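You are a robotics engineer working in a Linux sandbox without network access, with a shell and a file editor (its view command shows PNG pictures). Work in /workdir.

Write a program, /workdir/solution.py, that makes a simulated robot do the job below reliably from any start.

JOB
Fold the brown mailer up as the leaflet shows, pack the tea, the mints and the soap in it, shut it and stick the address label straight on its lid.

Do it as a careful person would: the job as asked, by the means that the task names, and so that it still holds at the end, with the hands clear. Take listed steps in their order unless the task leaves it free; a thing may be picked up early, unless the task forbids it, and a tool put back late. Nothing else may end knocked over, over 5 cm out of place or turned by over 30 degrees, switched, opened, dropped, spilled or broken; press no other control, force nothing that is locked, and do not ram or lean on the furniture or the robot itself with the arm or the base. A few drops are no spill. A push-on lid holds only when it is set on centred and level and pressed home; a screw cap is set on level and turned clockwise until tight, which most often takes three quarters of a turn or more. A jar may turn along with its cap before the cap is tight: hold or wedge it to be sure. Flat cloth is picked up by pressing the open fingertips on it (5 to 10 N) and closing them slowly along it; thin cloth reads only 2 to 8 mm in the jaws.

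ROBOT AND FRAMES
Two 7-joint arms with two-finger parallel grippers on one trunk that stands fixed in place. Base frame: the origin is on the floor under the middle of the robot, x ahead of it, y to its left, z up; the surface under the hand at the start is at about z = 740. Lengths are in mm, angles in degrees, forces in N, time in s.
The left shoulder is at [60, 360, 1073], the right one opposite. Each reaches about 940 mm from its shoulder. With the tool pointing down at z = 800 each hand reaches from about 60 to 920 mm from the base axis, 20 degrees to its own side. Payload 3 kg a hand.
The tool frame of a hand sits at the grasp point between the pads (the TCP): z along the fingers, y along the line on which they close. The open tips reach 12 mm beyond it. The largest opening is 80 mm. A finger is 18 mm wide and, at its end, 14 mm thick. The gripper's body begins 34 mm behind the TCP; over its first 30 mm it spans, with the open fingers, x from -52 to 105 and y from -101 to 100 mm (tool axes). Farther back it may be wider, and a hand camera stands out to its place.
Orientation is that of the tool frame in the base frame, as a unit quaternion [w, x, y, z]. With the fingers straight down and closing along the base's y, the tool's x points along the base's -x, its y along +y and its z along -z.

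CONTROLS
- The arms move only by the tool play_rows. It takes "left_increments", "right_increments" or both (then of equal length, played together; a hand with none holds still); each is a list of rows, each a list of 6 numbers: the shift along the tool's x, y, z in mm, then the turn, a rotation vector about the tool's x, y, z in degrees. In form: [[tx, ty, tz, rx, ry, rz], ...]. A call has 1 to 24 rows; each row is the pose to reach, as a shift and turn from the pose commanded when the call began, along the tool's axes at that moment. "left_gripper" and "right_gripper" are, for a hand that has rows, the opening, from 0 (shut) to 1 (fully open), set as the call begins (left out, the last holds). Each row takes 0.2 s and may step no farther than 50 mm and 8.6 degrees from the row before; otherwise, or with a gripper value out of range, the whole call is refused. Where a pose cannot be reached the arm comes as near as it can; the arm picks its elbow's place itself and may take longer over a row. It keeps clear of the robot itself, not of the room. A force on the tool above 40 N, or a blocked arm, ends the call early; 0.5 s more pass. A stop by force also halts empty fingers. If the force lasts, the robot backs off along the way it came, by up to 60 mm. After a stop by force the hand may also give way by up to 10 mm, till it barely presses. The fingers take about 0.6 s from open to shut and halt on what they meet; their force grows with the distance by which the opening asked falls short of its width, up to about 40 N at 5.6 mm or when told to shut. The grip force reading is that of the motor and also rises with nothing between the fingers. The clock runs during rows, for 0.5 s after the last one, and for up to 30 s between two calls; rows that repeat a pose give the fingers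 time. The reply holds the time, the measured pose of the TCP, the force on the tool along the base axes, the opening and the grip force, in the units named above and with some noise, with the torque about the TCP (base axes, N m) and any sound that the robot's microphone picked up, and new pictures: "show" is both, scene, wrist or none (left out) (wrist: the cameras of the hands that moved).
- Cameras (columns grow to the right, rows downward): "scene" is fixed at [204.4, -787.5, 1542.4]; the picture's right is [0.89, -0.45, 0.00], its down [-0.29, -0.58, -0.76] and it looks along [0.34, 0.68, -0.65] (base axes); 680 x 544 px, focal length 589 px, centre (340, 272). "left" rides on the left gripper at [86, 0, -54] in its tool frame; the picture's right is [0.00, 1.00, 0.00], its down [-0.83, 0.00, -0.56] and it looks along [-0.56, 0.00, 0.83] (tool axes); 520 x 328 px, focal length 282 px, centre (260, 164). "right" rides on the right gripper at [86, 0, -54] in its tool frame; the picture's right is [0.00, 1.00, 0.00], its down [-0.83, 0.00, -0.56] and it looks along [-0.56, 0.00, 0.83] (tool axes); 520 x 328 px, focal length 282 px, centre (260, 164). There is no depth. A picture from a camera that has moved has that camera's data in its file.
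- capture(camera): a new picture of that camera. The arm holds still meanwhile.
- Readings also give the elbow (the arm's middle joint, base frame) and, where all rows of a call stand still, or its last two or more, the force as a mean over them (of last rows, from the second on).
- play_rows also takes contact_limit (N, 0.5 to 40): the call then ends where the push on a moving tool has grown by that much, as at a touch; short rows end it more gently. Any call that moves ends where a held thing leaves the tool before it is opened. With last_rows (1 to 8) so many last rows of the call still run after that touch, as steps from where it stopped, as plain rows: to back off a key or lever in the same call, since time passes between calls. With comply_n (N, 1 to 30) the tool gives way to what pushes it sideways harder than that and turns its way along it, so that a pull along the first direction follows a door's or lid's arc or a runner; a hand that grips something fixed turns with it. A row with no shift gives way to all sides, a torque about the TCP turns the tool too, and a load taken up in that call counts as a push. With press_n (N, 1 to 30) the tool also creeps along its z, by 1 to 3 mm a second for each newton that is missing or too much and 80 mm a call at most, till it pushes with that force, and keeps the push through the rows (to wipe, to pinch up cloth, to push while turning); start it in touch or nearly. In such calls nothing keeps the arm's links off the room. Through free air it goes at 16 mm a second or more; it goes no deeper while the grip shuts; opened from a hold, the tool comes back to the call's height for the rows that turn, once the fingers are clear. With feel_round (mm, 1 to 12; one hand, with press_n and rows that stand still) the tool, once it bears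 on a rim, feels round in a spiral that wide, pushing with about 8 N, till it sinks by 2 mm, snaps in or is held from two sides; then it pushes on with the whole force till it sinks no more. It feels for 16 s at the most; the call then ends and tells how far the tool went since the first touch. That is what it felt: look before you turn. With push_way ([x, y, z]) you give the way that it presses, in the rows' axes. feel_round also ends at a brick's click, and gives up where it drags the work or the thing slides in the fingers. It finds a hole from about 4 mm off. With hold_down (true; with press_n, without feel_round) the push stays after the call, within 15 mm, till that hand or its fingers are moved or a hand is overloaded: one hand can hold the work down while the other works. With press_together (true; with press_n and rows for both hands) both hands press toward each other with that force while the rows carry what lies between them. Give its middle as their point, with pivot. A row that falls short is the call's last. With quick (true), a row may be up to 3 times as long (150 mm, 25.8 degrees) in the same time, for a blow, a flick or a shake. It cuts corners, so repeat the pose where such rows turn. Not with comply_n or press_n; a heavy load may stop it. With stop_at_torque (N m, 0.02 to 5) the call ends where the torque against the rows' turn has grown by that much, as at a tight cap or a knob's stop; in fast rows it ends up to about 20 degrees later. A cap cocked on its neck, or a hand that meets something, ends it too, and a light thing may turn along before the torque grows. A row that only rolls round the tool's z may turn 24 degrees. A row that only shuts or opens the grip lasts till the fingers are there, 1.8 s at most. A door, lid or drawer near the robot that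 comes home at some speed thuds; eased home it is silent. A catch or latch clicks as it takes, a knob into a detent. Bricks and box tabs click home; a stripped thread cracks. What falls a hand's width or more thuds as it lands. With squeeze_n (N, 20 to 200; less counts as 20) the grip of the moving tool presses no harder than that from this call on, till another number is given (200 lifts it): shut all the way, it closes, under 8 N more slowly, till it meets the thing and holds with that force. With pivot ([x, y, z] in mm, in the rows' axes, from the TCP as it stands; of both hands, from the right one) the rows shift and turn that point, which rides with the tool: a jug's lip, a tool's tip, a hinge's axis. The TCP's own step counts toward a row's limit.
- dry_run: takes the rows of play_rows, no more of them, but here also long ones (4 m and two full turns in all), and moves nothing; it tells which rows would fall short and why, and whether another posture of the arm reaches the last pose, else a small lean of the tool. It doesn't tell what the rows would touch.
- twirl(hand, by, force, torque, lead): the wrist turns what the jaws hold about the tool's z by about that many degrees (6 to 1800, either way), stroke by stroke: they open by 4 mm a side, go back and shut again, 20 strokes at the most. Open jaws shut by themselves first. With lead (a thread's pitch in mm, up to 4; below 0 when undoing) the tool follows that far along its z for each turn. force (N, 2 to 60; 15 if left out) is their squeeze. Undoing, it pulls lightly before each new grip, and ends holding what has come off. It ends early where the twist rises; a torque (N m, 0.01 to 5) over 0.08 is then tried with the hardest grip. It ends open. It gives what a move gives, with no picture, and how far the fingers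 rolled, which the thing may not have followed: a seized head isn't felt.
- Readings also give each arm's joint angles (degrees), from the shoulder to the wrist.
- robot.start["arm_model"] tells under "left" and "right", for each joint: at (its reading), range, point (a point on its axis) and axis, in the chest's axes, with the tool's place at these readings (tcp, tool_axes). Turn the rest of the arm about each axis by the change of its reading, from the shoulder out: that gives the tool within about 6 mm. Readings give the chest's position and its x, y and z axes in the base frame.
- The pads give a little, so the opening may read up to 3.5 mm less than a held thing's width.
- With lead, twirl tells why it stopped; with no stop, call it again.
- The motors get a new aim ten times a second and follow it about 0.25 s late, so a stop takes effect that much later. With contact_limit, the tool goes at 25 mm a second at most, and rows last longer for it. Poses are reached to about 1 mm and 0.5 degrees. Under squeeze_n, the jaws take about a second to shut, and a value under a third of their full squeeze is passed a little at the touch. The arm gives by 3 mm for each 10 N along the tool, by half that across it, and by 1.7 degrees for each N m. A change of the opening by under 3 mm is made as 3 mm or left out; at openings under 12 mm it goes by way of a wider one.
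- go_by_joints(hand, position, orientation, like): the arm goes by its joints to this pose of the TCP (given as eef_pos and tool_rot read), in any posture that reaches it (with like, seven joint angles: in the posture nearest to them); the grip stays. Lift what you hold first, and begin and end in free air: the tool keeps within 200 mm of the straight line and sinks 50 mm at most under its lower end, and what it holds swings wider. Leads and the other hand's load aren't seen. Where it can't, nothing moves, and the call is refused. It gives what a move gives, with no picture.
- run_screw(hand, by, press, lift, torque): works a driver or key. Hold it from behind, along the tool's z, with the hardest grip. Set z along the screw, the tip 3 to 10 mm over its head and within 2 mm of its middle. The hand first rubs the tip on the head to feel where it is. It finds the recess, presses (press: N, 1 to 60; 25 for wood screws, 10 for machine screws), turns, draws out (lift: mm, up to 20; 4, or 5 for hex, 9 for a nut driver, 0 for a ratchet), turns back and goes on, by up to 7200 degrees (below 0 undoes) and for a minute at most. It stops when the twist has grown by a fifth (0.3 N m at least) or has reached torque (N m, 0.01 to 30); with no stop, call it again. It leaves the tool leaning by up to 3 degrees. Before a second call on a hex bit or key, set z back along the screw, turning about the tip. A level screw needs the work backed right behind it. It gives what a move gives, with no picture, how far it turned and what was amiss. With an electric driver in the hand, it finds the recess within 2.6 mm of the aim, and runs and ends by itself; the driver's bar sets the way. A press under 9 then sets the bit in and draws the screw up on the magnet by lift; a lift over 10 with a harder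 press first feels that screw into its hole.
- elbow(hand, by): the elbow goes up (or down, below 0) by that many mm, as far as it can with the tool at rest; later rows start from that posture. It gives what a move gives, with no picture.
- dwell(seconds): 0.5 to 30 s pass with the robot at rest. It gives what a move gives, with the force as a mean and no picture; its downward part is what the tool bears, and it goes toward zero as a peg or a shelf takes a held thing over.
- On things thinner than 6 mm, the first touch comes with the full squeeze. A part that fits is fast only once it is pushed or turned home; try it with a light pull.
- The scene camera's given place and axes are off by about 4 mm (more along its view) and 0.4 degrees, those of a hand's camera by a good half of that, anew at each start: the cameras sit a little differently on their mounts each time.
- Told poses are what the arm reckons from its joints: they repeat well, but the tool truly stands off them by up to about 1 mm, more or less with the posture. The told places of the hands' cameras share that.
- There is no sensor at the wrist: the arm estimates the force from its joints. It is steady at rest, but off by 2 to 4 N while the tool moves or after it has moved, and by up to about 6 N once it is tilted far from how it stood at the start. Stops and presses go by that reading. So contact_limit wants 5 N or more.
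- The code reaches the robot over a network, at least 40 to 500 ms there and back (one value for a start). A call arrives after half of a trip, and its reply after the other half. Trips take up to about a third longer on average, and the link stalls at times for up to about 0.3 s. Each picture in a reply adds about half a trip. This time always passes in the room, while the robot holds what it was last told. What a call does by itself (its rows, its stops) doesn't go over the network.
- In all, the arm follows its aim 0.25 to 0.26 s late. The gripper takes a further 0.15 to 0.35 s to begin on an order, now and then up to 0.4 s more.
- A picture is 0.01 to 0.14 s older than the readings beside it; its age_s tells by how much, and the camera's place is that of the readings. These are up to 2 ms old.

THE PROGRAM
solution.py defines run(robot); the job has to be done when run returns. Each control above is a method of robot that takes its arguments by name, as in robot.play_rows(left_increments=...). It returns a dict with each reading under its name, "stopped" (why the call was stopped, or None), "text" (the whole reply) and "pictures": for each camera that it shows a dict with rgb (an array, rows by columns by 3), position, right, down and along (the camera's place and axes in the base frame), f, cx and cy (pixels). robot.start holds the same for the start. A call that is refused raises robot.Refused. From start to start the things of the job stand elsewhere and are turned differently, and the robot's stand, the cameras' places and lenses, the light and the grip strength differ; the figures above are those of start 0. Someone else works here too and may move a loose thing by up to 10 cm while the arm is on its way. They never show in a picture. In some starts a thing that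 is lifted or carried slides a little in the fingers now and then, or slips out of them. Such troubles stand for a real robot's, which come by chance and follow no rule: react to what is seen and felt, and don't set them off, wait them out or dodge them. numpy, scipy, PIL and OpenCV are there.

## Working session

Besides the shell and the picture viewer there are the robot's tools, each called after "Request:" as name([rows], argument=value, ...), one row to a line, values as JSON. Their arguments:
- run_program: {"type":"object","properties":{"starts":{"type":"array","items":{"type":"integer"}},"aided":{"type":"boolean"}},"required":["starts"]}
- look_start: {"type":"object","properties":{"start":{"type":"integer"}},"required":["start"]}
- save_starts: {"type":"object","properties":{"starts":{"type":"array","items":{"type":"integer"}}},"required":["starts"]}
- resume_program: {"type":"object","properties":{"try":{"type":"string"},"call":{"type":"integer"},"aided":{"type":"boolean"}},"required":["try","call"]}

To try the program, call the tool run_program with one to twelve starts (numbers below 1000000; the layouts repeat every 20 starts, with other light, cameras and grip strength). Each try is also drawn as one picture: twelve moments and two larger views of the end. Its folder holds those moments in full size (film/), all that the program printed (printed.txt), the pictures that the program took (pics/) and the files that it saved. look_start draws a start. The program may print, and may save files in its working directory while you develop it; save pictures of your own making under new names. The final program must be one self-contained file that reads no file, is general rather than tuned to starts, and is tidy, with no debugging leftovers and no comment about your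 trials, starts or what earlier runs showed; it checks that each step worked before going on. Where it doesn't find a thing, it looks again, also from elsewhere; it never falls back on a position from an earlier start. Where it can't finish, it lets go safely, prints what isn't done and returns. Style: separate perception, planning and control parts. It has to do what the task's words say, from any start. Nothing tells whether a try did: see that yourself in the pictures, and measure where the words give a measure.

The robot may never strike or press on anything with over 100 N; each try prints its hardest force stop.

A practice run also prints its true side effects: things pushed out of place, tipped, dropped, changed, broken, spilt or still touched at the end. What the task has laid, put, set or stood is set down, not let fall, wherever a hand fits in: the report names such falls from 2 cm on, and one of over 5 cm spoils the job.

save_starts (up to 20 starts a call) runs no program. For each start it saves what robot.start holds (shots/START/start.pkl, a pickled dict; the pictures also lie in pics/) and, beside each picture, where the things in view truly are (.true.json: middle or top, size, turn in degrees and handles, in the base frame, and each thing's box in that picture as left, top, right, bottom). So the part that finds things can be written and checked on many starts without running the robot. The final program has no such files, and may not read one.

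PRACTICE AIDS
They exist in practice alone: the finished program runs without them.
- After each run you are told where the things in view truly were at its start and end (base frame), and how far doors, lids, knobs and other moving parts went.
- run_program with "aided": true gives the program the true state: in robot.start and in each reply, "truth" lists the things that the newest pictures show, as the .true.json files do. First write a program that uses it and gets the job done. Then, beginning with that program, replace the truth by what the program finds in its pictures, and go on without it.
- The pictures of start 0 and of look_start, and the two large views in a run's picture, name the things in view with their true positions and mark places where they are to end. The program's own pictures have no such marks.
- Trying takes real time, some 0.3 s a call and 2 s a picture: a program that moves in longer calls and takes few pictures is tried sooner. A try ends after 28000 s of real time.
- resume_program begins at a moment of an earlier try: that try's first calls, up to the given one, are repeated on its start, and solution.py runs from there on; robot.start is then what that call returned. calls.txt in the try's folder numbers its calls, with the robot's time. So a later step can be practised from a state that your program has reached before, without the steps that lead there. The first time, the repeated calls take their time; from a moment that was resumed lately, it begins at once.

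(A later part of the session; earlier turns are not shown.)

```bash
cd /workdir && cat src/60_placement.py src/65_acts.py src/70_control.py
```

```text
# ======================================================================================
# Planning: which arm does what, in which posture, and where the mailer has to be for it
# ======================================================================================

AS_IS, FLIP = np.eye(4), pose(axes=rot_z(180))
EITHER = (AS_IS, FLIP)
PARKED = vec(-3, -23, 0, 134, 0, 69, -93)
# A merit is the least of a plan's margins, in degrees for joints and in steps of 2 mm for distances.
GOOD, BEARABLE = 9, 3


class Leg:
    """A hand's path, mirrored to a side and an end; the hand may be turned in itself by any of the turns.

    The other hand rests at the end of the leg before, during all of this one or the given share of it.
    A grip is the pose in the mailer's frame at which the hand carries it along.
    """

    def __init__(self, path, side=1, end=1, turns=(AS_IS,), shared=1.0, grip=None, at_feeder=False, origin=AS_IS):
        few = path[:1]
        for hand_pose in path[1:]:
            if len(spaced(few[-1], [hand_pose], 25, 7)) > 1 or hand_pose is path[-1]:
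                few.append(hand_pose)
        self.path = np.array(few[:1] + spaced(few[0], few[1:], 50, 14))
        self.checked = np.unique(np.linspace(0, len(self.path) - 1, len(self.path) // 3 + 2).round().astype(int))
        self.side, self.shared, self.at_feeder = side, math.ceil(shared * len(self.checked)), at_feeder
        self.before = origin @ np.diag([side, end, 1.0, 1])
        self.carried = np.eye(4)[None] if grip is None else self.before @ self.path[self.checked] @ np.linalg.inv(grip)
        self.afters = [turn @ np.diag([1, side * end, 1.0, 1]) for turn in turns]


# A leg as planned: the hand, its first posture, and what stands before and after each of the leg's poses.
Post = namedtuple('Post', 'hand joints before after')
# Legs that the hands take in turn to work on a subject; spots of the mailer that have to lie on the table;
# who may begin; points that the mailer passes on the way.
Act = namedtuple('Act', 'subject legs spots hands sweep', defaults=((), HANDS, np.zeros((0, 3))))
Option = namedtuple('Option', 'merit posts balls')
Plan = namedtuple('Plan', 'merit act posts')


def hand_balls(poses):
    return moved(poses, BALLS[ON_HAND, 1:4])


def arm_clearance(balls, room, feeder=True):
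    """How clear an arm is of the room, the table and itself."""
    rest = balls[..., ~UPPER_ARM & ~ON_HAND, :], RADII[~UPPER_ARM & ~ON_HAND]
    own = ball_gaps(balls[..., UPPER_ARM, :][..., :2, :], balls[..., ON_HAND, :], RADII[:2], RADII[ON_HAND])
    return np.min([(room.clearance(rest[0]) - rest[1]).min(-1), (rest[0][..., 2] - rest[1]).min(-1) - TABLE - 15,
                   (room.clearance(balls[..., ON_HAND, :], feeder) - RADII[ON_HAND]).min(-1), own.min((-1, -2))], 0)


def leg_options(leg, hand, frames, room, standing, spacing):
    """The ways to take a leg, best first, for each of the frames (a dict) that has any."""
    cases = [(key, after) for key in frames for after in leg.afters]
    paths = np.array([frames[key] @ leg.before @ leg.path @ after for key, after in cases])
    clear = (room.clearance(hand_balls(paths[:, leg.checked]), not leg.at_feeder) - RADII[ON_HAND]).min((1, 2))
    free = np.nonzero(clear > 2 * BEARABLE)[0]
    index, tracks, spare = joint_tracks(hand, paths[free], spacing)
    index, balls = free[index], arm_balls(hand, tracks[:, leg.checked])
    merits = np.minimum(spare, arm_clearance(balls, room, not leg.at_feeder).min(1) / 2)
    strain = abs(tracks[:, 0] - PARKED)[:, :6].max(1) / 60
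    options = {}
    for i in np.argsort(strain - merits):
        key, after = cases[index[i]]
        if merits[i] > BEARABLE and len(options.get(key, ())) < 40:
            gaps = ball_gaps(balls[i][:, ON_LINKS], moved(frames[key] @ leg.carried, standing), RADII[ON_LINKS], 0)
            merit = min(merits[i], gaps.min(initial=99) / 2)
            post = Post(hand, tracks[i, 0], leg.before, after)
            options.setdefault(key, []).append(Option(merit - strain[i] / 4, [post], balls[i]))
    return options


def chained(earlier, later, leg):
    """Each later option after the earlier one that suits it best. The hands themselves miss each other by their paths."""
    result = []
    for option in later:
        best = Option(BEARABLE, None, None)
        for before in earlier:
            if min(before.merit, option.merit) > best.merit:
                gaps = ball_gaps(option.balls[:leg.shared], before.balls[-1])[:, ~np.outer(ON_HAND, ON_HAND)]
                merit = min(before.merit, option.merit, gaps.min() / 2)
                if merit > best.merit:
                    best = Option(merit, before.posts + option.posts, option.balls)
        result += [best] if best.posts else []
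    return sorted(result, key=lambda option: -option.merit)


def best_plans(acts, shape, frames, room, spacing=20):
    """The best plan for each of the frames at which one of the acts can be done on a mailer of that shape."""
    outline = shape.outline_points(45) if shape else np.zeros((0, 3))
    plans = {}
    for act in acts:
        for first in act.hands:
            hands = [first, OTHER[first]] * len(act.legs)
            left = {key: frame for key, frame in frames.items() if plans.get(key, (0,))[0] < 2 * GOOD
                    and all(room.inland(moved(frame, (*spot, 0))) > 8 for spot in act.spots)}
            options = []
            for leg, hand in reversed(list(zip(act.legs, hands))):
                options.insert(0, leg_options(leg, hand, left, room, outline[outline[:, 2] > 30], spacing) if left else {})
                left = {key: left[key] for key in options[0]}
            for key in left:
                chain = [Option(99, [], arm_balls(OTHER[first], PARKED[None]))]
                for i, leg in enumerate(act.legs):
                    chain = chained(chain, options[i][key], leg)
                if chain and chain[0].merit > plans.get(key, (0,))[0]:
                    plans[key] = Plan(chain[0].merit, act, chain[0].posts)
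    return plans


def best_plan(acts, shape, frame, room):
    return best_plans(acts, shape, {0: frame}, room, 6).get(0)


def points_passed(plan, frame):
    """Centres and radii of balls that cover what the hands and the mailer pass through."""
    balls = [hand_balls(frame @ post.before @ leg.path @ post.after) for leg, post in zip(plan.act.legs, plan.posts)]
    return (np.vstack([np.vstack(balls).reshape(-1, 3), moved(frame, plan.act.sweep)]),
            np.r_[np.tile(RADII[ON_HAND], sum(map(len, balls))), np.zeros(len(plan.act.sweep))])


def free_places(name, taken, room):
    """Places for an item well clear of the points taken and of the other things, the most out of the way first."""
    place = room.items[name].place
    spots = lifted(CELLS[::6, ::6].reshape(-1, 2), TABLE + CARD)
    clear = np.min([room.inland(spots) + 40, room.clearance(spots) - 20,
                    ball_gaps(spots, taken, np.zeros(len(spots)), 0).min(1) + 20,
                    *[box_distance(spots, item.place, ITEM_SIZES[other]) + 25
                      for other, item in room.items.items() if other != name]], 0)
    spots = spots[clear > 110, :2]
    remoteness = np.minimum(abs(spots[:, 1]), 570) - 0.4 * np.linalg.norm(spots - place[:2], axis=1)
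    return [vec(*spot, place[2]) for spot in spots[np.argsort(-remoteness)[:60]]]


def way_between(hand, start, goal, other_joints, room, mailer_points, hanging=0):
    """Postures in a row from start to goal that keep the arm and what hangs from it clear, or None."""
    other = arm_balls(OTHER[hand], other_joints)
    shares = np.linspace(0, 1, 13)[:, None]
    middle = (start + goal) / 2
    vias = np.r_[[middle, PARKED], middle + np.random.default_rng(0).normal((0, -15, 0, 0, 0, 0, 0), 22, (250, 7))]
    vias = vias.clip(JOINT_LOW + 5, JOINT_HIGH - 5)
    best = (-15, None)
    for via in sorted(vias, key=lambda via: np.linalg.norm(via - middle)):
        track = np.r_[start + shares * (via - start), via + shares[1:] * (goal - via)]
        balls = arm_balls(hand, track)
        load = link_frames(track)[:, 7, None, :, 3] * (1, 1 if hand == 'right' else -1, 1)
        balls, radii = np.concatenate([balls, load], 1), np.r_[RADII, hanging]
        clear = np.min([arm_clearance(balls[:, :-1], room), room.clearance(load[:, 0]) - hanging,
                        ball_gaps(balls, other, radii).min((1, 2)), (balls[..., 2] - radii).min(1) - TABLE - 25,
                        ball_gaps(balls, mailer_points, radii, 0).min((1, 2), initial=99)], 0)
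        rising = 4 * np.arange(len(track))
        wanted = np.minimum(np.minimum(clear[0] + rising, clear[-1] + rising[::-1]) - 4, 35)
        best = max(best, ((clear - wanted).min(), [goal] if np.allclose(via, middle) else [via, goal]), key=lambda way: way[0])
        if best[0] >= 0:
            break
    return best[1]


class Floor:
    """The places to which the mailer, shaped as it is, can be slid, and the routes there."""

    AXES = np.arange(220, 781, 20.0), np.arange(-320, 401, 20.0), np.arange(-180, 180, 5.0)

    def __init__(self, mailer, room):
        self.start = mailer.place
        self.places = np.stack(np.meshgrid(*self.AXES, indexing='ij'), -1).reshape(-1, 3)
        outline = mailer.outline_points(40)
        free = room.clearance(lifted(CELLS.reshape(-1, 2), TABLE + CARD)).reshape(CELLS.shape[:2])
        shifts = lifted(self.places[::len(self.AXES[2]), :2], 0)[:, None]
        self.margins = np.stack([np.minimum(room.read(free, points).min(1), room.inland(points.mean(1)) / 2 - 20)
                                 for yaw in self.AXES[2] for points in [shifts + outline @ rot_z(yaw).T]], 1).ravel()
        toll = 1 + (np.maximum(25 - self.margins, 0) / 6) ** 2 + 200 * (self.margins < 0)
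        nodes = np.arange(len(self.places)).reshape([len(axis) for axis in self.AXES])
        padded = np.pad(np.pad(nodes, ((1, 1), (1, 1), (0, 0)), 'edge'), ((0, 0), (0, 0), (1, 1)), 'wrap')
        steps = np.array(list(itertools.product((-1, 0, 1), repeat=3)))
        neighbours = np.lib.stride_tricks.sliding_window_view(padded, (3, 3, 3)).reshape(-1, len(steps))
        weights = toll[neighbours] * np.linalg.norm(steps * (20, 20, 14), axis=1)
        graph = sparse.csr_matrix((weights.ravel(), neighbours.ravel(), np.arange(0, weights.size + 1, len(steps))))
        self.costs, self.came_from = sparse.csgraph.dijkstra(graph, indices=self.nearest(self.start), return_predecessors=True)

    def nearest(self, place):
        return int(np.linalg.norm(np.c_[self.places[:, :2] - place[:2], wrapped(self.places[:, 2] - place[2])], axis=1).argmin())

    def route(self, goal):
        nodes = [self.nearest(goal)]
        while self.came_from[nodes[-1]] >= 0:
            nodes.append(self.came_from[nodes[-1]])
        places = np.vstack([self.start, self.places[nodes[-2:0:-1]], goal])
        places[:, 2] = np.unwrap(places[:, 2], period=360)
        places[1:-1] = (places[:-2] + places[1:-1] + places[2:]) / 3
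        return list(places)

    def best_for(self, stages, needed, room):
        """The place that suits so many of the stages (acts, shape) as are needed, and as many later ones as it can."""
        usable = (self.margins > 12) & (self.costs < 4000) & (self.places[:, 2] % 10 == 0)
        usable &= (self.places[:, 0] + self.places[:, 1]) % 40 == 0
        nodes = sorted(np.nonzero(usable)[0], key=lambda node: self.costs[node])
        scores = {}
        for batch in np.split(nodes, [500, 1500, 3500]):
            merits = dict.fromkeys(batch, math.inf)
            for acts, shape in stages[:needed]:
                plans = best_plans(acts, shape, {node: frame_of(self.places[node]) for node in merits}, room)
                merits = {node: min(merits[node], plan.merit) for node, plan in plans.items()}
            scores.update({node: self.costs[node] + 150 * max(14 - merit, 0) for node, merit in merits.items()})
            if sum(merit > GOOD for merit in merits.values()) > 20:
                break
        if not scores:
            return self.best_for(stages, needed - 1, room) if needed > 1 else None
        frames = {node: frame_of(self.places[node]) for node in sorted(scores, key=scores.get)[:300]}
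        for acts, shape in stages[needed:]:
            plans = best_plans(acts, shape, frames, room)
            for node in frames:
                scores[node] += 50 * max(12 - plans[node].merit, 0) if node in plans else 600
        return self.places[min(frames, key=scores.get)]
ON_BACK_SPOTS = [(-90, HALF_DEPTH), (90, HALF_DEPTH), (0, 150)]
UPRIGHT_SPOTS = [(x, y) for x in (-100, 100) for y in (-90, 60)]
C_SHAPE = MAILER.like(angles={**dict.fromkeys(EARS, 90), 'back': SQUARE, 'front': SQUARE}, lies_on='back')


def ear_acts(*ears):
    work = from_above(EAR_START, 170) + ear_lift(-3, 0) + EAR_RELEASE + EAR_OVER + [raised(EAR_OVER[-1], 100)]
    return [Act(ear, [Leg(from_above(BASE_HOLD, 170), *ear[1:]), Leg(work, *ear[1:])],
                [(ear[1] * 170, ear[2] * 92), (ear[1] * -52, 0)]) for ear in ears]


def side_leg(side):
    return Leg(from_above(SIDE_START, 90) + SIDE_FOLD + SIDE_LOCK + [backed(SIDE_LOCK[-1], 70)], side)


def side_sweep(side):
    return np.array([(side * (SIDE_HINGE + radius * c), HALF_DEPTH + radius * s, CARD)
                     for radius in (50, 95, 140) for c, s in map(cos_sin, range(-10, 91, 10))])


def swing_acts(least=(0, 0)):
    held, free = swing_held(least), swing_free(least)
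    return [Act(side, [Leg(from_above(BACK_HOLD, 110), side),
                       Leg([raised(held[0], 150)] + held + free, side, shared=0.55),
                       Leg(from_above(ROOF_HOLD, 90), side, turns=EITHER), side_leg(side)],
                ON_BACK_SPOTS, sweep=side_sweep(side)) for side in SIDES]


def side_acts(*sides):
    return [Act(side, [Leg(from_above(RIDGE_HOLD, 90), side, turns=EITHER), side_leg(side)],
                ON_BACK_SPOTS, sweep=side_sweep(side)) for side in sides]


def wing_acts(*sides):
    work = from_above(WING_START, 170) + WING_LIFT + WING_RELEASE + WING_OVER + [raised(WING_OVER[-1], 130)]
    return [Act(side, [Leg(from_above(RIDGE_HOLD, 90) + RIDGE_TILT, side, turns=EITHER), Leg(work, side)],
                ON_BACK_SPOTS + [(0, 195)]) for side in sides]


def upright_acts():
    way = from_above(backed(WALL_PINCH, 45), 110) + [WALL_PINCH] + UPRIGHTING + [backed(UPRIGHTING[-1], 70)]
    return [Act(side, [Leg(way, side)], [(x, UPRIGHT_SHIFT + y) for x in (-100, 100) for y in (-55, 55)]) for side in SIDES]


def slide_acts(mailer, route, hands):
    moves = np.linalg.inv(mailer.frame) @ np.array([frame_of(place) for place in route])
    sweep = moved(moves, mailer.outline_points(25)).reshape(-1, 3)
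    return [Act((list(moves @ hold), opening), [Leg([backed(hold, 110), *moves @ hold, backed(moves[-1] @ hold, 110)], grip=hold)],
                hands=hands, sweep=sweep) for hold, opening in holds(mailer)]


def plan_slide(mailer, goal, room, hands):
    """A plan that slides the mailer as far toward the goal as one hold allows, or None."""
    route = Floor(mailer, room).route(goal)
    for count in sorted({math.ceil(share * len(route)) for share in (1, 0.8, 0.6, 0.45, 0.3, 0.2)} - {1}, reverse=True):
        plan = best_plan(slide_acts(mailer, route[:count], hands), mailer, mailer.frame, room)
        if plan:
            return plan
    return None


def grasp_acts(name, hands):
    return [Act(name, [Leg(from_above(item_grasp(name), ITEM_HOVER), way, way)], hands=hands) for way in SIDES]


def release_acts(name, hands):
    return [Act(name, [Leg(item_way_in(name))], UPRIGHT_SPOTS, hands)]


def shut_acts():
    work = [raised(TUCK_BEND[0], 60)] + TUCK_BEND + [backed(TUCK_BEND[-1], 45)] + TUCK_IN + LID_DOWN
    return [Act('lid', [Leg(BACKSTOP_WAY), Leg(work + [raised(LID_DOWN[-1], 70)], turns=EITHER)], UPRIGHT_SPOTS)]


def label_picks(room):
    """A plan for each hand and each way round in which it can take the label."""
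    plans = [best_plan([Act(lean, [Leg(label_pick(lean) + label_peel(lean), turns=(flip,), at_feeder=True)], hands=(hand,))],
                       None, room.feeder.frame, room) for hand in HANDS for flip in EITHER for lean in PICK_LEANS]
    plans = sorted(filter(None, plans), key=lambda plan: (plan.merit < GOOD, -plan.act.subject))
    return list({(plan.posts[0].hand, plan.posts[0].after[0, 0]): plan for plan in reversed(plans)}.values())


def label_acts(picks):
    return [Act(pick, [Leg(label_laying(), way, way, (pick.posts[0].after,), origin=LABEL_PLACE),
                       Leg(LABEL_PRESS_WAY, way, way, origin=LABEL_PLACE)],
                UPRIGHT_SPOTS, (pick.posts[0].hand,)) for pick in picks for way in SIDES]
# ======================================================================================
# Control
# ======================================================================================

class Setback(Exception):
    """A step did not go as planned."""


class Arms:
    """The two arms. aims holds the poses that they were last told."""

    def __init__(self, robot):
        self.robot, self.reply = robot, robot.start
        self.aims = {hand: self.pose(hand) for hand in HANDS}
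        self.clicks, self.last_moved = 0, HANDS[0]

    def pose(self, hand):
        w, x, y, z = self.reply[hand + '_tool_rot']
        return pose(self.reply[hand + '_eef_pos'], Rotation.from_quat((x, y, z, w)).as_matrix())

    def joints(self, hand):
        return vec(*self.reply[hand + '_joint angles'])

    def opening(self, hand):
        return self.reply[hand + '_grip_width']

    def give(self, hand):
        """How far the hand is pushed off its aim."""
        return self.pose(hand)[:3, 3] - self.aims[hand][:3, 3]

    def play(self, hand, rows, opening, options):
        """One call of rows; tells why it ended early, if it did."""
        shifts = np.linalg.inv(self.aims[hand]) @ np.array(rows)
        arguments = {hand + '_increments': [[*map(float, shift[:3, 3]), *map(float, turn_of(shift[:3, :3]))] for shift in shifts]}
        if opening is not None:
            arguments[hand + '_gripper'] = min(float(opening) / 80, 1)
        if 'press_n' in options:
            arguments['push_way'] = [float(-value) for value in self.aims[hand][2, :3]]
        self.reply, self.last_moved = self.robot.play_rows(**arguments, **options), hand
        lines = self.reply['text'].splitlines()
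        self.clicks += sum(line.count('click') for line in lines if line.startswith('heard'))
        trouble = self.reply['stopped'] or next((line for line in lines if 'out of reach' in line), None)
        self.aims[hand] = self.pose(hand) if trouble else rows[-1]
        if self.reply['stopped'] and OTHER[hand] in self.reply['stopped']:
            self.aims[OTHER[hand]] = self.pose(OTHER[hand])
        return trouble

    def follow(self, hand, poses, opening=None, step=45, turn=8, carrying=False, **options):
        """Takes the hand through the poses, in rows of at most this step and turn."""
        rows = spaced(self.aims[hand], poses, step, turn)
        for _ in range(len(rows) // 24 + 4):
            batch = rows[:24]
            trouble = self.play(hand, batch, opening, options)
            if trouble and (carrying or 'held thing' not in trouble):
                raise Setback(trouble)
            if trouble:
                reached = np.argmin([np.linalg.norm((row - self.aims[hand]) * (150, 150, 150, 1)) for row in batch])
                rows = spaced(self.aims[hand], rows[reached:], step, turn)
            else:
                rows = rows[24:]
            if not rows:
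                return
        raise Setback('the hand keeps stopping')

    def withdraw(self, hand, letting_go):
        """Backs out along the fingers and rises."""
        if self.pose(hand)[2, 3] < TABLE + 230:
            if letting_go:
                self.follow(hand, [self.aims[hand]] * 3, self.opening(hand) + 12, squeeze_n=200)
            out = backed(self.aims[hand], 60)
            for goal in (out, raised(out, max(TABLE + 230 - out[2, 3], 0))):
                with contextlib.suppress(Setback):
                    self.follow(hand, [goal], step=20)

    def swing_to(self, hand, goal, splits=3):
        """Goes by the joints to a posture, in strokes short enough to keep to the straight way between them."""
        start = self.joints(hand)
        strokes = math.ceil((abs(goal - start) / (70, 70, 70, 70, 110, 110, 220)).max())
        for joints in np.linspace(start, goal, strokes + 1)[1:]:
            target = tool_pose(hand, joints)
            x, y, z, w = map(float, Rotation.from_matrix(target[:3, :3]).as_quat())
            try:
                self.reply = self.robot.go_by_joints(hand=hand, position=target[:3, 3].tolist(), orientation=[w, x, y, z],
                                                     like=joints.tolist())
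            except self.robot.Refused as refusal:
                if not splits:
                    raise Setback(str(refusal)) from None
                self.swing_to(hand, (self.joints(hand) + joints) / 2, splits - 1)
                self.swing_to(hand, joints, splits - 1)
            self.aims[hand] = self.pose(hand)
            if self.reply['stopped']:
                raise Setback(self.reply['stopped'])
```

```bash
cd /workdir && cat src/75_bench.py; cat dv build lg; cat dev/tail.py 2>/dev/null; ls dev tmp
```

```text
# What a hand carries, how far that reaches from it, and the way along which it was taken up.
Load = namedtuple('Load', 'what hand reach way')


class Hand:
    """A hand at a planned leg. It is given poses as the leg was, and takes them where the thing now is."""

    def __init__(self, bench, post, frame=None):
        self.bench, self.arms, self.post, self.name, self.frame = bench, bench.arms, post, post.hand, frame

    @property
    def before(self):
        return (self.bench.mailer.frame if self.frame is None else self.frame) @ self.post.before

    @property
    def aim(self):
        return np.linalg.inv(self.before) @ self.arms.aims[self.name] @ np.linalg.inv(self.post.after)

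    @property
    def give(self):
        return self.arms.give(self.name) @ self.before[:3, :3]

    @property
    def opening(self):
        return self.arms.opening(self.name)

    def arrive(self):
        self.bench.travel(self.name, self.post.joints)

    def follow(self, poses, opening=None, **options):
        self.arms.follow(self.name, list(self.before @ np.array(poses) @ self.post.after), opening, **options)

    def grip(self, opening, **options):
        self.follow([self.aim] * 4, opening, **options)

    def touch(self, contact, opening=80, looking=True):
        """Comes down on a spot of the mailer, after a last look at whether it is still there."""
        self.arrive()
        self.follow([raised(contact, 25)], opening, step=30)
        if looking:
            self.bench.confirm(OTHER[self.name])
        self.follow([raised(contact, 6)], step=10)
        self.follow([raised(contact, -1)], step=1.5)

    def pinch(self, grasp, opening, **options):
        """Goes over an edge of the mailer along the fingers, after a last look at whether it is still there, and grips it."""
        self.arrive()
        self.follow([backed(grasp, 45)], opening, step=30)
        self.bench.confirm(OTHER[self.name])
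        self.follow([grasp], step=15)
        self.grip(0, **options)

    def press(self, force, poses=None, hold=True):
        """Presses down with this force, on the spot or along the poses; with hold, till the hand is moved."""
        self.follow(poses or [self.aim] * 6, step=6, turn=2, press_n=force, hold_down=hold)

    def rise(self, height):
        self.follow([raised(self.aim, height)])


class Bench:
    """What is known of the table, and the means to look at it, get about over it and arrange it."""

    # Where the right hand looks round from; the left one mirrors it.
    LOOKOUTS = [pose((480, -200, 1030), facing(-110)), pose((340, -280, 1150), facing(170)), pose((640, -230, 1100), facing(-10))]

    def __init__(self, robot):
        self.arms, self.eyes = Arms(robot), Eyes(robot)
        self.room = Room(CELLS[..., 0] >= 0, CELLS[..., 0] < 0)
        self.mailer = MAILER
        self.shapes, self.unsure = [], []
        self.load = None
        self.label_taken = self.label_stuck = False

    def free_hands(self):
        return [hand for hand in HANDS if not (self.load and self.load.hand.name == hand)]

    # ---- Getting about.

    def travel(self, hand, joints):
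        hanging = 0 if hand in self.free_hands() else self.load.reach
        points = np.zeros((0, 3)) if self.mailer.place is None else moved(self.mailer.frame, self.mailer.outline_points(30))
        way = way_between(hand, self.arms.joints(hand), joints, self.arms.joints(OTHER[hand]), self.room, points, hanging)
        if way is None:
            raise Setback(f'no clear way for the {hand} arm')
        for posture in way:
            self.arms.swing_to(hand, posture)

    def park(self, *hands):
        for hand in hands or (self.arms.last_moved, OTHER[self.arms.last_moved]):
            if abs(self.arms.joints(hand) - PARKED).max() > 8:
                self.travel(hand, PARKED)

    def stand_back(self):
        hands = self.arms.last_moved, OTHER[self.arms.last_moved]
        self.check_load()
        for hand in hands:
            with contextlib.suppress(Setback):
                self.arms.withdraw(hand, hand in self.free_hands())
        for hand in hands * 2:
            with contextlib.suppress(Setback):
                self.park(hand)

    # ---- Looking.

    def views(self, *hands):
        return [self.eyes.view(hand).confine(self.room) for hand in hands or HANDS]

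    def views_all_round(self):
        views = []
        self.park()
        for hand in HANDS:
            for lookout in self.LOOKOUTS:
                postures = postures_at(lookout[None], 10)[1]
                self.travel(hand, postures[abs(postures - PARKED)[:, :6].max(1).argmin()])
                views += self.views(hand)
            self.park(hand)
            views += self.views(hand)
        return views

    def survey(self):
        """Reads the room, finds the things and corrects the cameras' mounts by the flat mailer's edges."""
        views = self.views_all_round()
        self.room = read_room(views)
        views = [view.confine(self.room) for view in views]
        fit = search(MAILER, views, 'card', self.room)
        fit = fit and fit_edges(fit.thing, views, 'card', calibrate=True)
        if not trusted(fit):
            raise Setback('the mailer is not to be seen')
        self.mailer = fit.thing
        self.room.items = {name: refound(new_item(name), views, name, self.room) for name in ITEM_SIZES}
        self.room.feeder = refound(new_feeder(), views, 'white', self.room)
        if not all([self.room.feeder, *self.room.items.values()]):
            self.room.items, self.mailer = {}, MAILER
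            raise Setback('not all of the things are to be seen')

    def expect(self, *hinges, shapes=()):
        """Names the hinges that the next look has to measure, and other shapes that the mailer may have by then."""
        self.unsure, self.shapes = list(hinges), list(shapes)

    def look(self):
        self.park()
        for look in (self.views, self.views_all_round):
            views = look()
            mailer = read_mailer([self.mailer, *self.shapes], views, self.room, self.unsure)
            if mailer:
                break
        else:
            raise Setback('the mailer is not to be made out')
        self.mailer = mailer.like(angles={flap: 90 for flap in FLAPS if mailer.stands(flap)})
        self.expect()
        self.follow_things(views)
        return views

    def follow_things(self, views):
        room = self.room
        for name, item in list(room.items.items()):
            if self.load and self.load.what == name:
                continue
            room.items[name] = refound(item, views, name, room) or item
            if self.mailer.boxed and lies_inside(name, self.mailer, views):
                del room.items[name]
        if not self.label_taken:
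            room.feeder = refound(room.feeder, views, 'white', room) or room.feeder

    def confirm(self, hand):
        """Makes sure that the mailer is still where it was seen: with this hand's camera, if need be with both."""
        views = []
        for camera in (hand, OTHER[hand]):
            views += self.views(camera)
            fit = fit_edges(self.mailer, views, 'card')
            if trusted(fit) and distance_between(fit.thing.place, self.mailer.place) < 8:
                return
        if trusted(fit) or (fit.edges > 30 and fit.share < 0.6):
            raise Setback('the mailer has moved')

    # ---- Arranging.

    def prepare(self, *stages, needed=1, merit=GOOD):
        """Makes so many of the stages (acts, shape) possible as are needed, if need be by sliding the mailer to a
        place that also suits the later ones. Gives what the first act works on, and its hands.
        """
        goal = None
        for _ in range(8):
            plan, *later = [best_plan(*stage, self.mailer.frame, self.room) for stage in stages[:needed]]
            if goal is None and not all(each and each.merit > merit for each in (plan, *later)):
                goal = Floor(self.mailer, self.room).best_for(stages, needed, self.room)
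            slide = None
            if goal is not None and distance_between(goal, self.mailer.place) > (20 if plan else 4):
                slide = plan_slide(self.mailer, goal, self.room, self.free_hands())
            if not (slide or plan):
                break
            if not self.load and self.make_room(slide or plan):
                continue
            if not slide:
                return plan.act.subject, *[Hand(self, post) for post in plan.posts]
            self.slide(slide)
        raise Setback('no place found at which the arms can do the next step')

    def slide(self, plan):
        (path, opening), hand = plan.act.subject, Hand(self, plan.posts[0], self.mailer.frame)
        if opening is None:
            hand.touch(path[0])
            hand.press(10, path, hold=False)
        else:
            hand.pinch(path[0], opening, squeeze_n=20)
            hand.follow(path, step=12, turn=3, carrying=True)
            hand.grip(opening, squeeze_n=200)
        self.mailer = self.mailer.like(place_of(self.mailer.frame @ path[-1] @ np.linalg.inv(path[0])))
        hand.follow([backed(path[-1], 110)], step=25)
        self.expect(*[ear for ear in EARS if self.mailer.stands(ear) and not self.mailer.angle(('wall', ear[1]))])
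        self.look()

    def make_room(self, plan):
        """Moves an item that is in the way of the plan, if there is one."""
        points, radii = points_passed(plan, self.mailer.frame)
        name = next((name for name, gap in self.room.items_near(points, radii).items() if gap < 12), None)
        if name is None:
            return False
        taken = np.vstack([points, moved(self.mailer.frame, self.mailer.outline_points())])
        frames = dict(enumerate(map(frame_of, free_places(name, taken, self.room))))
        self.pick(name, HANDS)
        plans = best_plans(grasp_acts(name, (self.load.hand.name,)), None, frames, self.room)
        spot = min(plans, key=lambda key: (plans[key].merit < GOOD, key), default=None)
        if spot is not None:
            self.load = self.load._replace(hand=Hand(self, plans[spot].posts[0], frames[spot]))
            self.room.items[name] = new_item(name).like(place_of(frames[spot]))
        self.put_back()
        self.look()
        return True

    # ---- Carrying.

    def pick(self, name, hands):
        """Takes an item off the table with one of the hands."""
        grasp, width = item_grasp(name), ITEM_SIZES[name][1]
        for _ in range(4):
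            item = self.room.items[name]
            plan = best_plan(grasp_acts(name, hands), None, item.frame, self.room)
            if not plan:
                raise Setback(f'the {name} is out of reach')
            hand = Hand(self, plan.posts[0], item.frame)
            self.park(OTHER[hand.name])
            hand.arrive()
            hand.follow([raised(grasp, 40)], width + 22, step=25)
            seen = refound(item, self.views(hand.name), name, self.room)
            if seen and distance_between(seen.place, item.place) < 8:
                break
            hand.rise(ITEM_HOVER)
            self.room.items[name] = (refound(item, self.views(), name, self.room)
                                     or refound(item, self.views_all_round(), name, self.room) or item)
        else:
            raise Setback(f'the {name} is not to be found')
        hand.frame = seen.frame
        hand.follow([raised(grasp, 25), grasp], step=5, contact_limit=8)
        hand.grip(0, squeeze_n=20)
        if abs(hand.opening - width) > 5:
            raise Setback(f'the {name} is not in the jaws')
        self.load = Load(name, hand, 45, [grasp, raised(grasp, 10), raised(grasp, ITEM_HOVER)])
        hand.follow(self.load.way[2:], step=25, carrying=True)

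    def check_load(self):
        """Tells whether a load is held, and forgets one that has slipped out."""
        if self.load and self.load.what in ITEM_SIZES and self.load.hand.opening < ITEM_SIZES[self.load.what][1] - 8:
            self.load = None
        return bool(self.load)

    def put(self, hand, way):
        """Sets the load down at the end of the way, or where it touches just before, and goes back along the way."""
        hand.follow(way[:-1], step=25, carrying=True)
        if not self.check_load():
            raise Setback('it has slipped out of the jaws')
        with contextlib.suppress(Setback):
            hand.follow(way[-1:], step=2, contact_limit=6)
        self.load = None
        hand.grip(hand.opening + 9, squeeze_n=200)
        hand.follow(way[-2::-1], step=20)

    def put_back(self):
        self.load.hand.arrive()
        self.put(self.load.hand, self.load.way[::-1])
#!/usr/bin/env python
# dv [RUN CALL] [stop=STEP] [x=FILE]: builds solution.py with the dev tail
import sys,glob,pickle,zlib,base64,os
os.chdir('/workdir'); a=[x for x in sys.argv[1:] if '=' not in x]; o=dict(x.split('=') for x in sys.argv[1:] if '=' in x)
tail=open('dev/tail.py').read()
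if a:
    f=open(glob.glob(f'runs/{a[0]}*')[0]+'/states.pkl','rb')
    while (d:=pickle.load(f))['n']!=int(a[1]): pass
    tail=tail.replace('STATE=None','STATE=%r'%base64.b64encode(zlib.compress(pickle.dumps(d))).decode())
if 'stop' in o: tail=tail.replace('STOP=None','STOP=%r'%o['stop'])
open('solution.py','w').write('\n\n'.join([open(f).read() for f in sorted(glob.glob('src/*.py'))]+[tail]+([open(o['x']).read()] if 'x' in o else [])))
#!/bin/bash
# ./build [extra files]: joins src/*.py into solution.py
cd /workdir; python - "$@" <<'P'
import glob,sys
open('solution.py','w').write('\n\n'.join(open(f).read() for f in sorted(glob.glob('src/*.py'))+sys.argv[1:]))
P
#!/bin/bash
for d in /workdir/runs/$1*/; do echo "--- $(basename $d)"; cut -c1-${2:-200} $d/log.txt; done
# ---- development wrapper (not part of the final program)
import pickle,base64,zlib,time,traceback,builtins
STATE=None; STOP=None; TRIES=3
_log=open('log.txt','w')
def log(*a): _log.write(' '.join(str(x) for x in a)+'\n'); _log.flush()
def print(*a): log('PRINT',*a); builtins.print(*a)
np.set_printoptions(precision=1,suppress=True,linewidth=200)
TN={'front':'front wall','back':'back wall','lid':'lid','tuck':'tuck flap'}
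for _s,_n in((1,'right'),(-1,'left')):
    TN.update({('ear',_s,-1):_n+' front ear',('ear',_s,1):_n+' back ear',('wall',_s):_n+' outer wall',('rim',_s):_n+' wall top',('lining',_s):_n+' inner wall',('wing',_s):_n+' lid wing'})
class Logged:
    def __init__(s,robot,n=0):
        s.r=robot; s.start=robot.start; s.Refused=robot.Refused; s.n=n; s.T={}; s.take(s.start); s.t=0
    def take(s,r):
        t=r.get('truth') or []
        t=t['things'] if isinstance(t,dict) else t
        for x in t: s.T[x['name'].replace('brown mailer ','')]=dict(x,n=getattr(s,'n',0))
    def __getattr__(s,name):
        def call(**kw):
            try: r=getattr(s.r,name)(**kw)
            except s.Refused as e: s.n+=1; log('   #%d REFUSED'%s.n,name,str(e)[:200]); raise
            s.n+=1; s.take(r); s.t=r.get('time',s.t)
            ex=[l for l in r.get('text','').split('\n') if l and not l.startswith(('time','left_','right_','chest','left joints','right joints','stops so far'))]
            if ex and name!='capture': log('   #%d'%s.n,name,' / '.join(ex)[:150])
            if name=='capture':
                c=kw['camera']; p=dict(r['pictures'][c]); p.pop('rgb')
                with open('caps.pkl','ab') as o: pickle.dump((s.n,c,p,r.get('truth')),o)
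            else:
                h=kw.get('hand') or ('left' if 'left_increments' in kw else 'right')
                with open('moves.txt','a') as o: o.write(f"{s.n} {name[:4]} {h[0]} rows={len(kw.get(h+'_increments',[]))} p={r[h+'_eef_pos']} F={r[h+'_wrist_force']} w={r[h+'_grip_width']} g={r[h+'_grip_force']} oF={r[OTHER[h]+'_wrist_force']} q={[round(x) for x in r[h+'_joint angles']]}\n")
            return r
        return call
def thing_data(t): return t and (t.place,t.angles,t.lies_on)
def thing_from(base,d): return d and base.like(*d) if d and d[0] is not None else base
def save_state(b,n):
    r=b.room; rep={k:v for k,v in b.arms.reply.items() if k not in('pictures','truth')}
    d=dict(n=n,mailer=thing_data(b.mailer),table=np.packbits(r.inland_map>0),leaflet=np.packbits(r.leaflet_map<0),items={k:thing_data(v) for k,v in r.items.items()},feeder=thing_data(r.feeder),mounts=b.eyes.mounts,reply=rep,aims=b.arms.aims,unsure=b.unsure,
           extra={k:v for k,v in vars(b).items() if isinstance(v,(bool,int,float,str,set))})
    with open('states.pkl','ab') as o: pickle.dump(d,o)
def load_state(d,robot):
    if robot is not None: robot.start=d['reply']
    b=Bench(robot or type('R',(),{'start':d['reply']})); un=lambda k:np.unpackbits(d[k])[:CELLS[...,0].size].reshape(CELLS.shape[:2])>0
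    b.room=Room(un('table'),un('leaflet')); b.room.items={k:thing_from(new_item(k),v) for k,v in d['items'].items()}; b.room.feeder=d['feeder'] and thing_from(new_feeder(),d['feeder'])
    b.mailer=thing_from(MAILER,d['mailer']); b.eyes.mounts.update(d['mounts']); b.arms.aims=d['aims']; b.unsure=d['unsure']; vars(b).update(d['extra']); return b
def compare(r,m,tag,keys=None):
    T={k:t for k,t in r.T.items() if t['n']>=r.n-1}; t=T.get('brown mailer'); err=''
    if t: err='err %s yaw %.1f'%(moved(m.frames()['base'],(0,0,MID))-t['centre'],wrapped(m.place[2]-t['yaw']))
    ab=lambda k:''.join(w[0] for w in TN[k].split())
    A=' '.join('%s=%.0f/%s'%(ab(k),m.angle(k),T[TN[k]].get('now') if TN[k] in T else '?') for k in TN if k in(keys or ()) or (TN[k] in T and abs(T[TN[k]].get('now',0)-m.angle(k))>4))
    log('  #%d %s'%(r.n,tag),m.place,m.lies_on,err,A)
def run(robot):
    d=STATE and pickle.loads(zlib.decompress(base64.b64decode(STATE))); r=Logged(robot,d['n'] if d else 0)
    b=load_state(d,r) if d else Bench(r); G=globals(); t0=time.time()
    def wrap(owner,name,after=None,before=None):
        f=owner[name] if isinstance(owner,dict) else getattr(owner,name)
        def g(*a,**k):
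            if before: before(*a,**k)
            x=f(*a,**k)
            if after: after(x,*a,**k)
            return x
        g.__name__=name
        owner.__setitem__(name,g) if isinstance(owner,dict) else setattr(owner,name,g)
    class Stop(BaseException): pass
    for name in('fold_ear','raise_walls','lock_second_side','fold_wing','set_upright','pack_item','shut_lid','take_label','stick_label'):
        def enter(b,name=name):
            save_state(b,r.n); log('== %s #%d t=%.0f real=%.0f'%(name,r.n,r.t,time.time()-t0))
            if name==STOP: raise Stop
        wrap(G,name,before=enter)
    def fl(x,t,v,c,room):
        if len(v)==1 and c in ITEM_SIZES or c=='white' and x is None: log('   refound #%d'%r.n,c,x and x.place,r.T.get(c,{}).get('centre'),r.T.get(c,{}).get('yaw'))
    wrap(G,'refound',fl)
    wrap(Bench,'survey',lambda x,b:compare(r,b.mailer,'survey'))
    wrap(G,'read_mailer',lambda m,shapes,views,room,hinges:compare(r,m,'look',hinges) if m else log('  #%d look FAILED'%r.n))
    wrap(G,'square_walls',lambda x,b,*a:compare(r,b.mailer,'square',('back','front')))
    wrap(Bench,'prepare',lambda x,b,*a,**k:log('  plan',x[0] if not isinstance(x[0],Plan) else x[0].act.subject,[h.name for h in x[1:]],b.mailer.place))
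    wrap(Bench,'slide',before=lambda b,p:log('  slide #%d'%r.n,p.posts[0].hand,'merit %.0f'%p.merit,b.mailer.place,'->',place_of(b.mailer.frame@p.act.subject[0][-1]@np.linalg.inv(p.act.subject[0][0]))))
    wrap(Bench,'pick',lambda x,b,n,hs:log('  picked #%d'%r.n,n,b.load.hand.name,place_of(b.load.hand.frame),r.T.get(n,{}).get('centre'),r.T.get(n,{}).get('yaw'),b.load.hand.opening))
    try: (G.get('experiment') or do_job)(b)
    except Stop: pass
    except Exception: log(traceback.format_exc())
    log('END #%d t=%.0f real=%.0f'%(r.n,r.t,time.time()-t0))
    if r.T:
        for h in HANDS: r.capture(camera=h)
        for k in('brown mailer','inside','lid','tuck flap','address label',*ITEM_SIZES):
            t=r.T.get(k)
            if t and t['n']>=r.n-1: log('   ',k,*[t[x] for x in('centre','yaw','tilt','now','foot_top_z') if x in t])
dev:
fake.py
fake2.py
geo.py
kin.py
opt.py
tail.py

tmp:
a.png
arm_old.py
b.png
body.py
body2.py
caps.py
col.py
e1.py
e2.py
e3.py
e4.py
e5.py
e6.py
e7.py
ed.py
fk
fkall.sh
gp.py
lay.py
lays.py
lib0.py
lib1.py
log.txt
maps.py
mont.py
moves.txt
o1
o2
p1.py
p2.py
rect.py
s1.py
sc0.png
sc12.png
sc18.png
sc6.png
sub.py
sv.py
t1.py
t2.py
t3.py
t4.py
t5.py
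t6.py
top.txt
truth.py
```

```bash
cd /workdir && for i in $(seq 0 19); do echo "--- $i: $(grep -c slide tmp/fk/$i.txt) slides; $(grep -E 'PRINT|END|Error' tmp/fk/$i.txt | tr '\n' '|' | cut -c1-300)"; done; cat dev/fake2.py; cat tmp/fkall.sh; cat tmp/caps.py; cat tmp/gp.py
```

```text
--- 0: 0 slides; ModuleNotFoundError: No module named 'cv2'|
--- 1: 0 slides; ModuleNotFoundError: No module named 'cv2'|
--- 2: 0 slides; ModuleNotFoundError: No module named 'cv2'|
--- 3: 0 slides; ModuleNotFoundError: No module named 'cv2'|
--- 4: 0 slides; ModuleNotFoundError: No module named 'cv2'|
--- 5: 0 slides; ModuleNotFoundError: No module named 'cv2'|
--- 6: 0 slides; ModuleNotFoundError: No module named 'cv2'|
--- 7: 0 slides; ModuleNotFoundError: No module named 'cv2'|
--- 8: 0 slides; ModuleNotFoundError: No module named 'cv2'|
--- 9: 0 slides; ModuleNotFoundError: No module named 'cv2'|
--- 10: 0 slides; ModuleNotFoundError: No module named 'cv2'|
--- 11: 0 slides; ModuleNotFoundError: No module named 'cv2'|
--- 12: 0 slides; ModuleNotFoundError: No module named 'cv2'|
--- 13: 0 slides; ModuleNotFoundError: No module named 'cv2'|
--- 14: 0 slides; ModuleNotFoundError: No module named 'cv2'|
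--- 15: 0 slides; ModuleNotFoundError: No module named 'cv2'|
--- 16: 0 slides; ModuleNotFoundError: No module named 'cv2'|
--- 17: 0 slides; ModuleNotFoundError: No module named 'cv2'|
--- 18: 0 slides; ModuleNotFoundError: No module named 'cv2'|
--- 19: 0 slides; ModuleNotFoundError: No module named 'cv2'|
"""Offline dry run of the job with perfect beliefs: finds planning failures and code errors."""
import sys,time,os; sys.path+=['/workdir','/workdir/tmp']; os.chdir('/workdir/tmp')
import solution as S
from solution import *
from lays import world
import pickle
class Fake:
    class Refused(Exception): pass
    def __init__(s,start):
        st=pickle.load(open(f'/workdir/shots/{start}/start.pkl','rb')); s.j={h:np.array(st[h+'_joint angles']) for h in HANDS}; s.w=dict.fromkeys(HANDS,80); s.start=s.reply(); s.hold=3; s.rows=0
    def reply(s,text=''):
        r={'stopped':None,'text':text,'time':0,'pictures':{}}
        for h in HANDS:
            F=tool_pose(h,s.j[h]); x,y,z,w=Rotation.from_matrix(F[:3,:3]).as_quat()
            r.update({h+'_eef_pos':F[:3,3].round(2).tolist(),h+'_tool_rot':[w,x,y,z],h+'_wrist_force':[0,0,0],h+'_grip_width':s.w[h],h+'_grip_force':0,h+'_joint angles':s.j[h].round(2).tolist()})
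        return r
    def go_by_joints(s,hand,position,orientation,like): s.j[hand]=np.array(like); return s.reply()
    def play_rows(s,**a):
        h='left' if 'left_increments' in a else 'right'; F0=tool_pose(h,s.j[h]); text=''
        if h+'_gripper' in a:
            s.w[h]=a[h+'_gripper']*80
            if s.w[h]==0:
                names=[f.f_code.co_name for f in (sys._getframe(i) for i in range(1,9))]; s.w[h]=45 if 'pick' in names else 9 if 'set_upright' in names else 3
                if 'lock_side' in names: text='heard: click, click'
        for row in a[h+'_increments']:
            j=followed(s.j[h][None],as_right(h,F0@pose(row[:3],rot_vec(row[3:])))[None])[0]
            if ((j<JOINT_LOW)|(j>JOINT_HIGH)).any(): text='out of reach %s'%j.round(); break
            s.j[h]=j; s.rows+=1
            g=(ball_gaps(arm_balls('left',s.j['left']),arm_balls('right',s.j['right']))+15*np.outer(ON_HAND,ON_HAND)).min()
            if g<0: S.log('   GAP %.0f'%g,[sys._getframe(i).f_code.co_name+str(sys._getframe(i).f_lineno) for i in range(4,7)])
        return s.reply(text)
def trial(start):
    R,M=world(start); f=Fake(start)
    def survey(b): b.room,b.mailer=R,M
    Bench.survey=survey; Bench.views=lambda b,*h:[]; Bench.confirm=lambda b,h:None
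    S.read_mailer=lambda shapes,*a:shapes[0]; S.refound=lambda t,*a:t; S.save_state=0; S.best_angle=lambda *a:23; S.lies_inside=lambda *a:sys._getframe(1).f_code.co_name=='pack_item'
    S.read_hinges=lambda m,*a:Fit(m,99,1,0.5); S.label_shows=lambda l,v:'feeder' not in l.parts
    if os.path.exists('/workdir/dev/fakex.py'): exec(open('/workdir/dev/fakex.py').read())
    S._log=sys.stdout; S.save_state=lambda *a:None; S.compare=lambda *a:None; S.builtins=type('B',(),{'print':lambda *a:None})
    S.run(f)
trial(int(sys.argv[1]))
#!/bin/bash
# runs the offline dry run on all layouts with a frozen copy of solution.py
cd /workdir; mkdir -p tmp/fk/lib; cp solution.py tmp/fk/lib/solution.py
for s in ${@:-$(seq 0 19)}; do PYTHONPATH=/workdir/tmp/fk/lib OMP_NUM_THREADS=1 nice python dev/fake2.py $s > tmp/fk/$s.txt 2>&1; done
import sys,glob,pickle,time; sys.path+=['/workdir','/workdir/tmp']
from solution import *
np.set_printoptions(precision=1,suppress=True,linewidth=200)
def caps(run):
    d=glob.glob(f'/workdir/runs/{run}*')[0]; f=open(d+'/caps.pkl','rb'); out=[]
    F=[p for p in sorted(glob.glob(d+'/pics/*.png'),key=lambda f:int(f.split('/')[-1].split('_')[0])) if not p.split('/')[-1].startswith('000')]
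    while True:
        try: out.append(list(pickle.load(f)))
        except EOFError: break
    F=F[-len(out):]
    for o,p in zip(out,F):
        assert p.endswith(o[1]+'.png'),(p,o[:2])
        o[2]['rgb']=cv2.imread(p)[...,::-1].copy(); o[3]={t['name'].replace('brown mailer ',''):t for t in o[3] or []}
    return out
def tplace(t): return vec(*t['centre'][:2],t['yaw'])
def overlay(view,rgb,things,scale=2):
    im=cv2.resize(rgb[...,::-1],None,fx=scale,fy=scale,interpolation=cv2.INTER_CUBIC)
    for th in things:
        for n,F in th.frames().items():
            p=th.parts[n]
            for z in {p.high}|({p.low} if p.high-p.low>5 else set()):
                q=(view.project(moved(F,lifted(p.outline,z)))+.5)*scale-.5
                cv2.polylines(im,[np.round(q.clip(-5000,5000)*16).astype(np.int32)],True,(0,0,255),1,cv2.LINE_AA,4)
    return im
ab=lambda k:''.join(w[0] for w in k.split())
def angles(T,keys=None): return {ab(k):v['now'] for k,v in T.items() if 'now' in v and (keys is None or ab(k) in keys)}
def states(run):
    f=open(glob.glob(f'/workdir/runs/{run}*')[0]+'/states.pkl','rb'); out={}
    while True:
        try: d=pickle.load(f); out[d['n']]=d
        except EOFError: return out
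import sys; sys.path+=['/workdir','/workdir/dev','/workdir/tmp']
from solution import *
import geo
np.set_printoptions(precision=1,suppress=True,linewidth=200)
_P={k:geo.Convex(str(k),[[x,y,z] for x,y in p.outline for z in(0,3)],3) for k,p in MAILER.parts.items()}
def mparts(m,skip=(),only=None):
    F=m.local_frames(); return [(_P[k],F[k][:3,3],F[k][:3,:3]) for k in F if k not in skip and (only is None or k in only)]
def hparts(T,w): return geo.hand(T[:3,3],T[:3,:3],w)
def g(T,w,m,skip=(),only=None): return geo.gap(hparts(T,w),mparts(m,skip,only))
def show(groups,views=((200,25),(290,25)),centre=(0,60,50),scale=1.6,f='/workdir/tmp/a.png'):
    cols=[(90,140,190),(230,230,230),(200,170,170),(120,200,120)]
    cv2.imwrite(f,geo.render(list(zip(groups,cols)),views=views,centre=centre,scale=scale))
```

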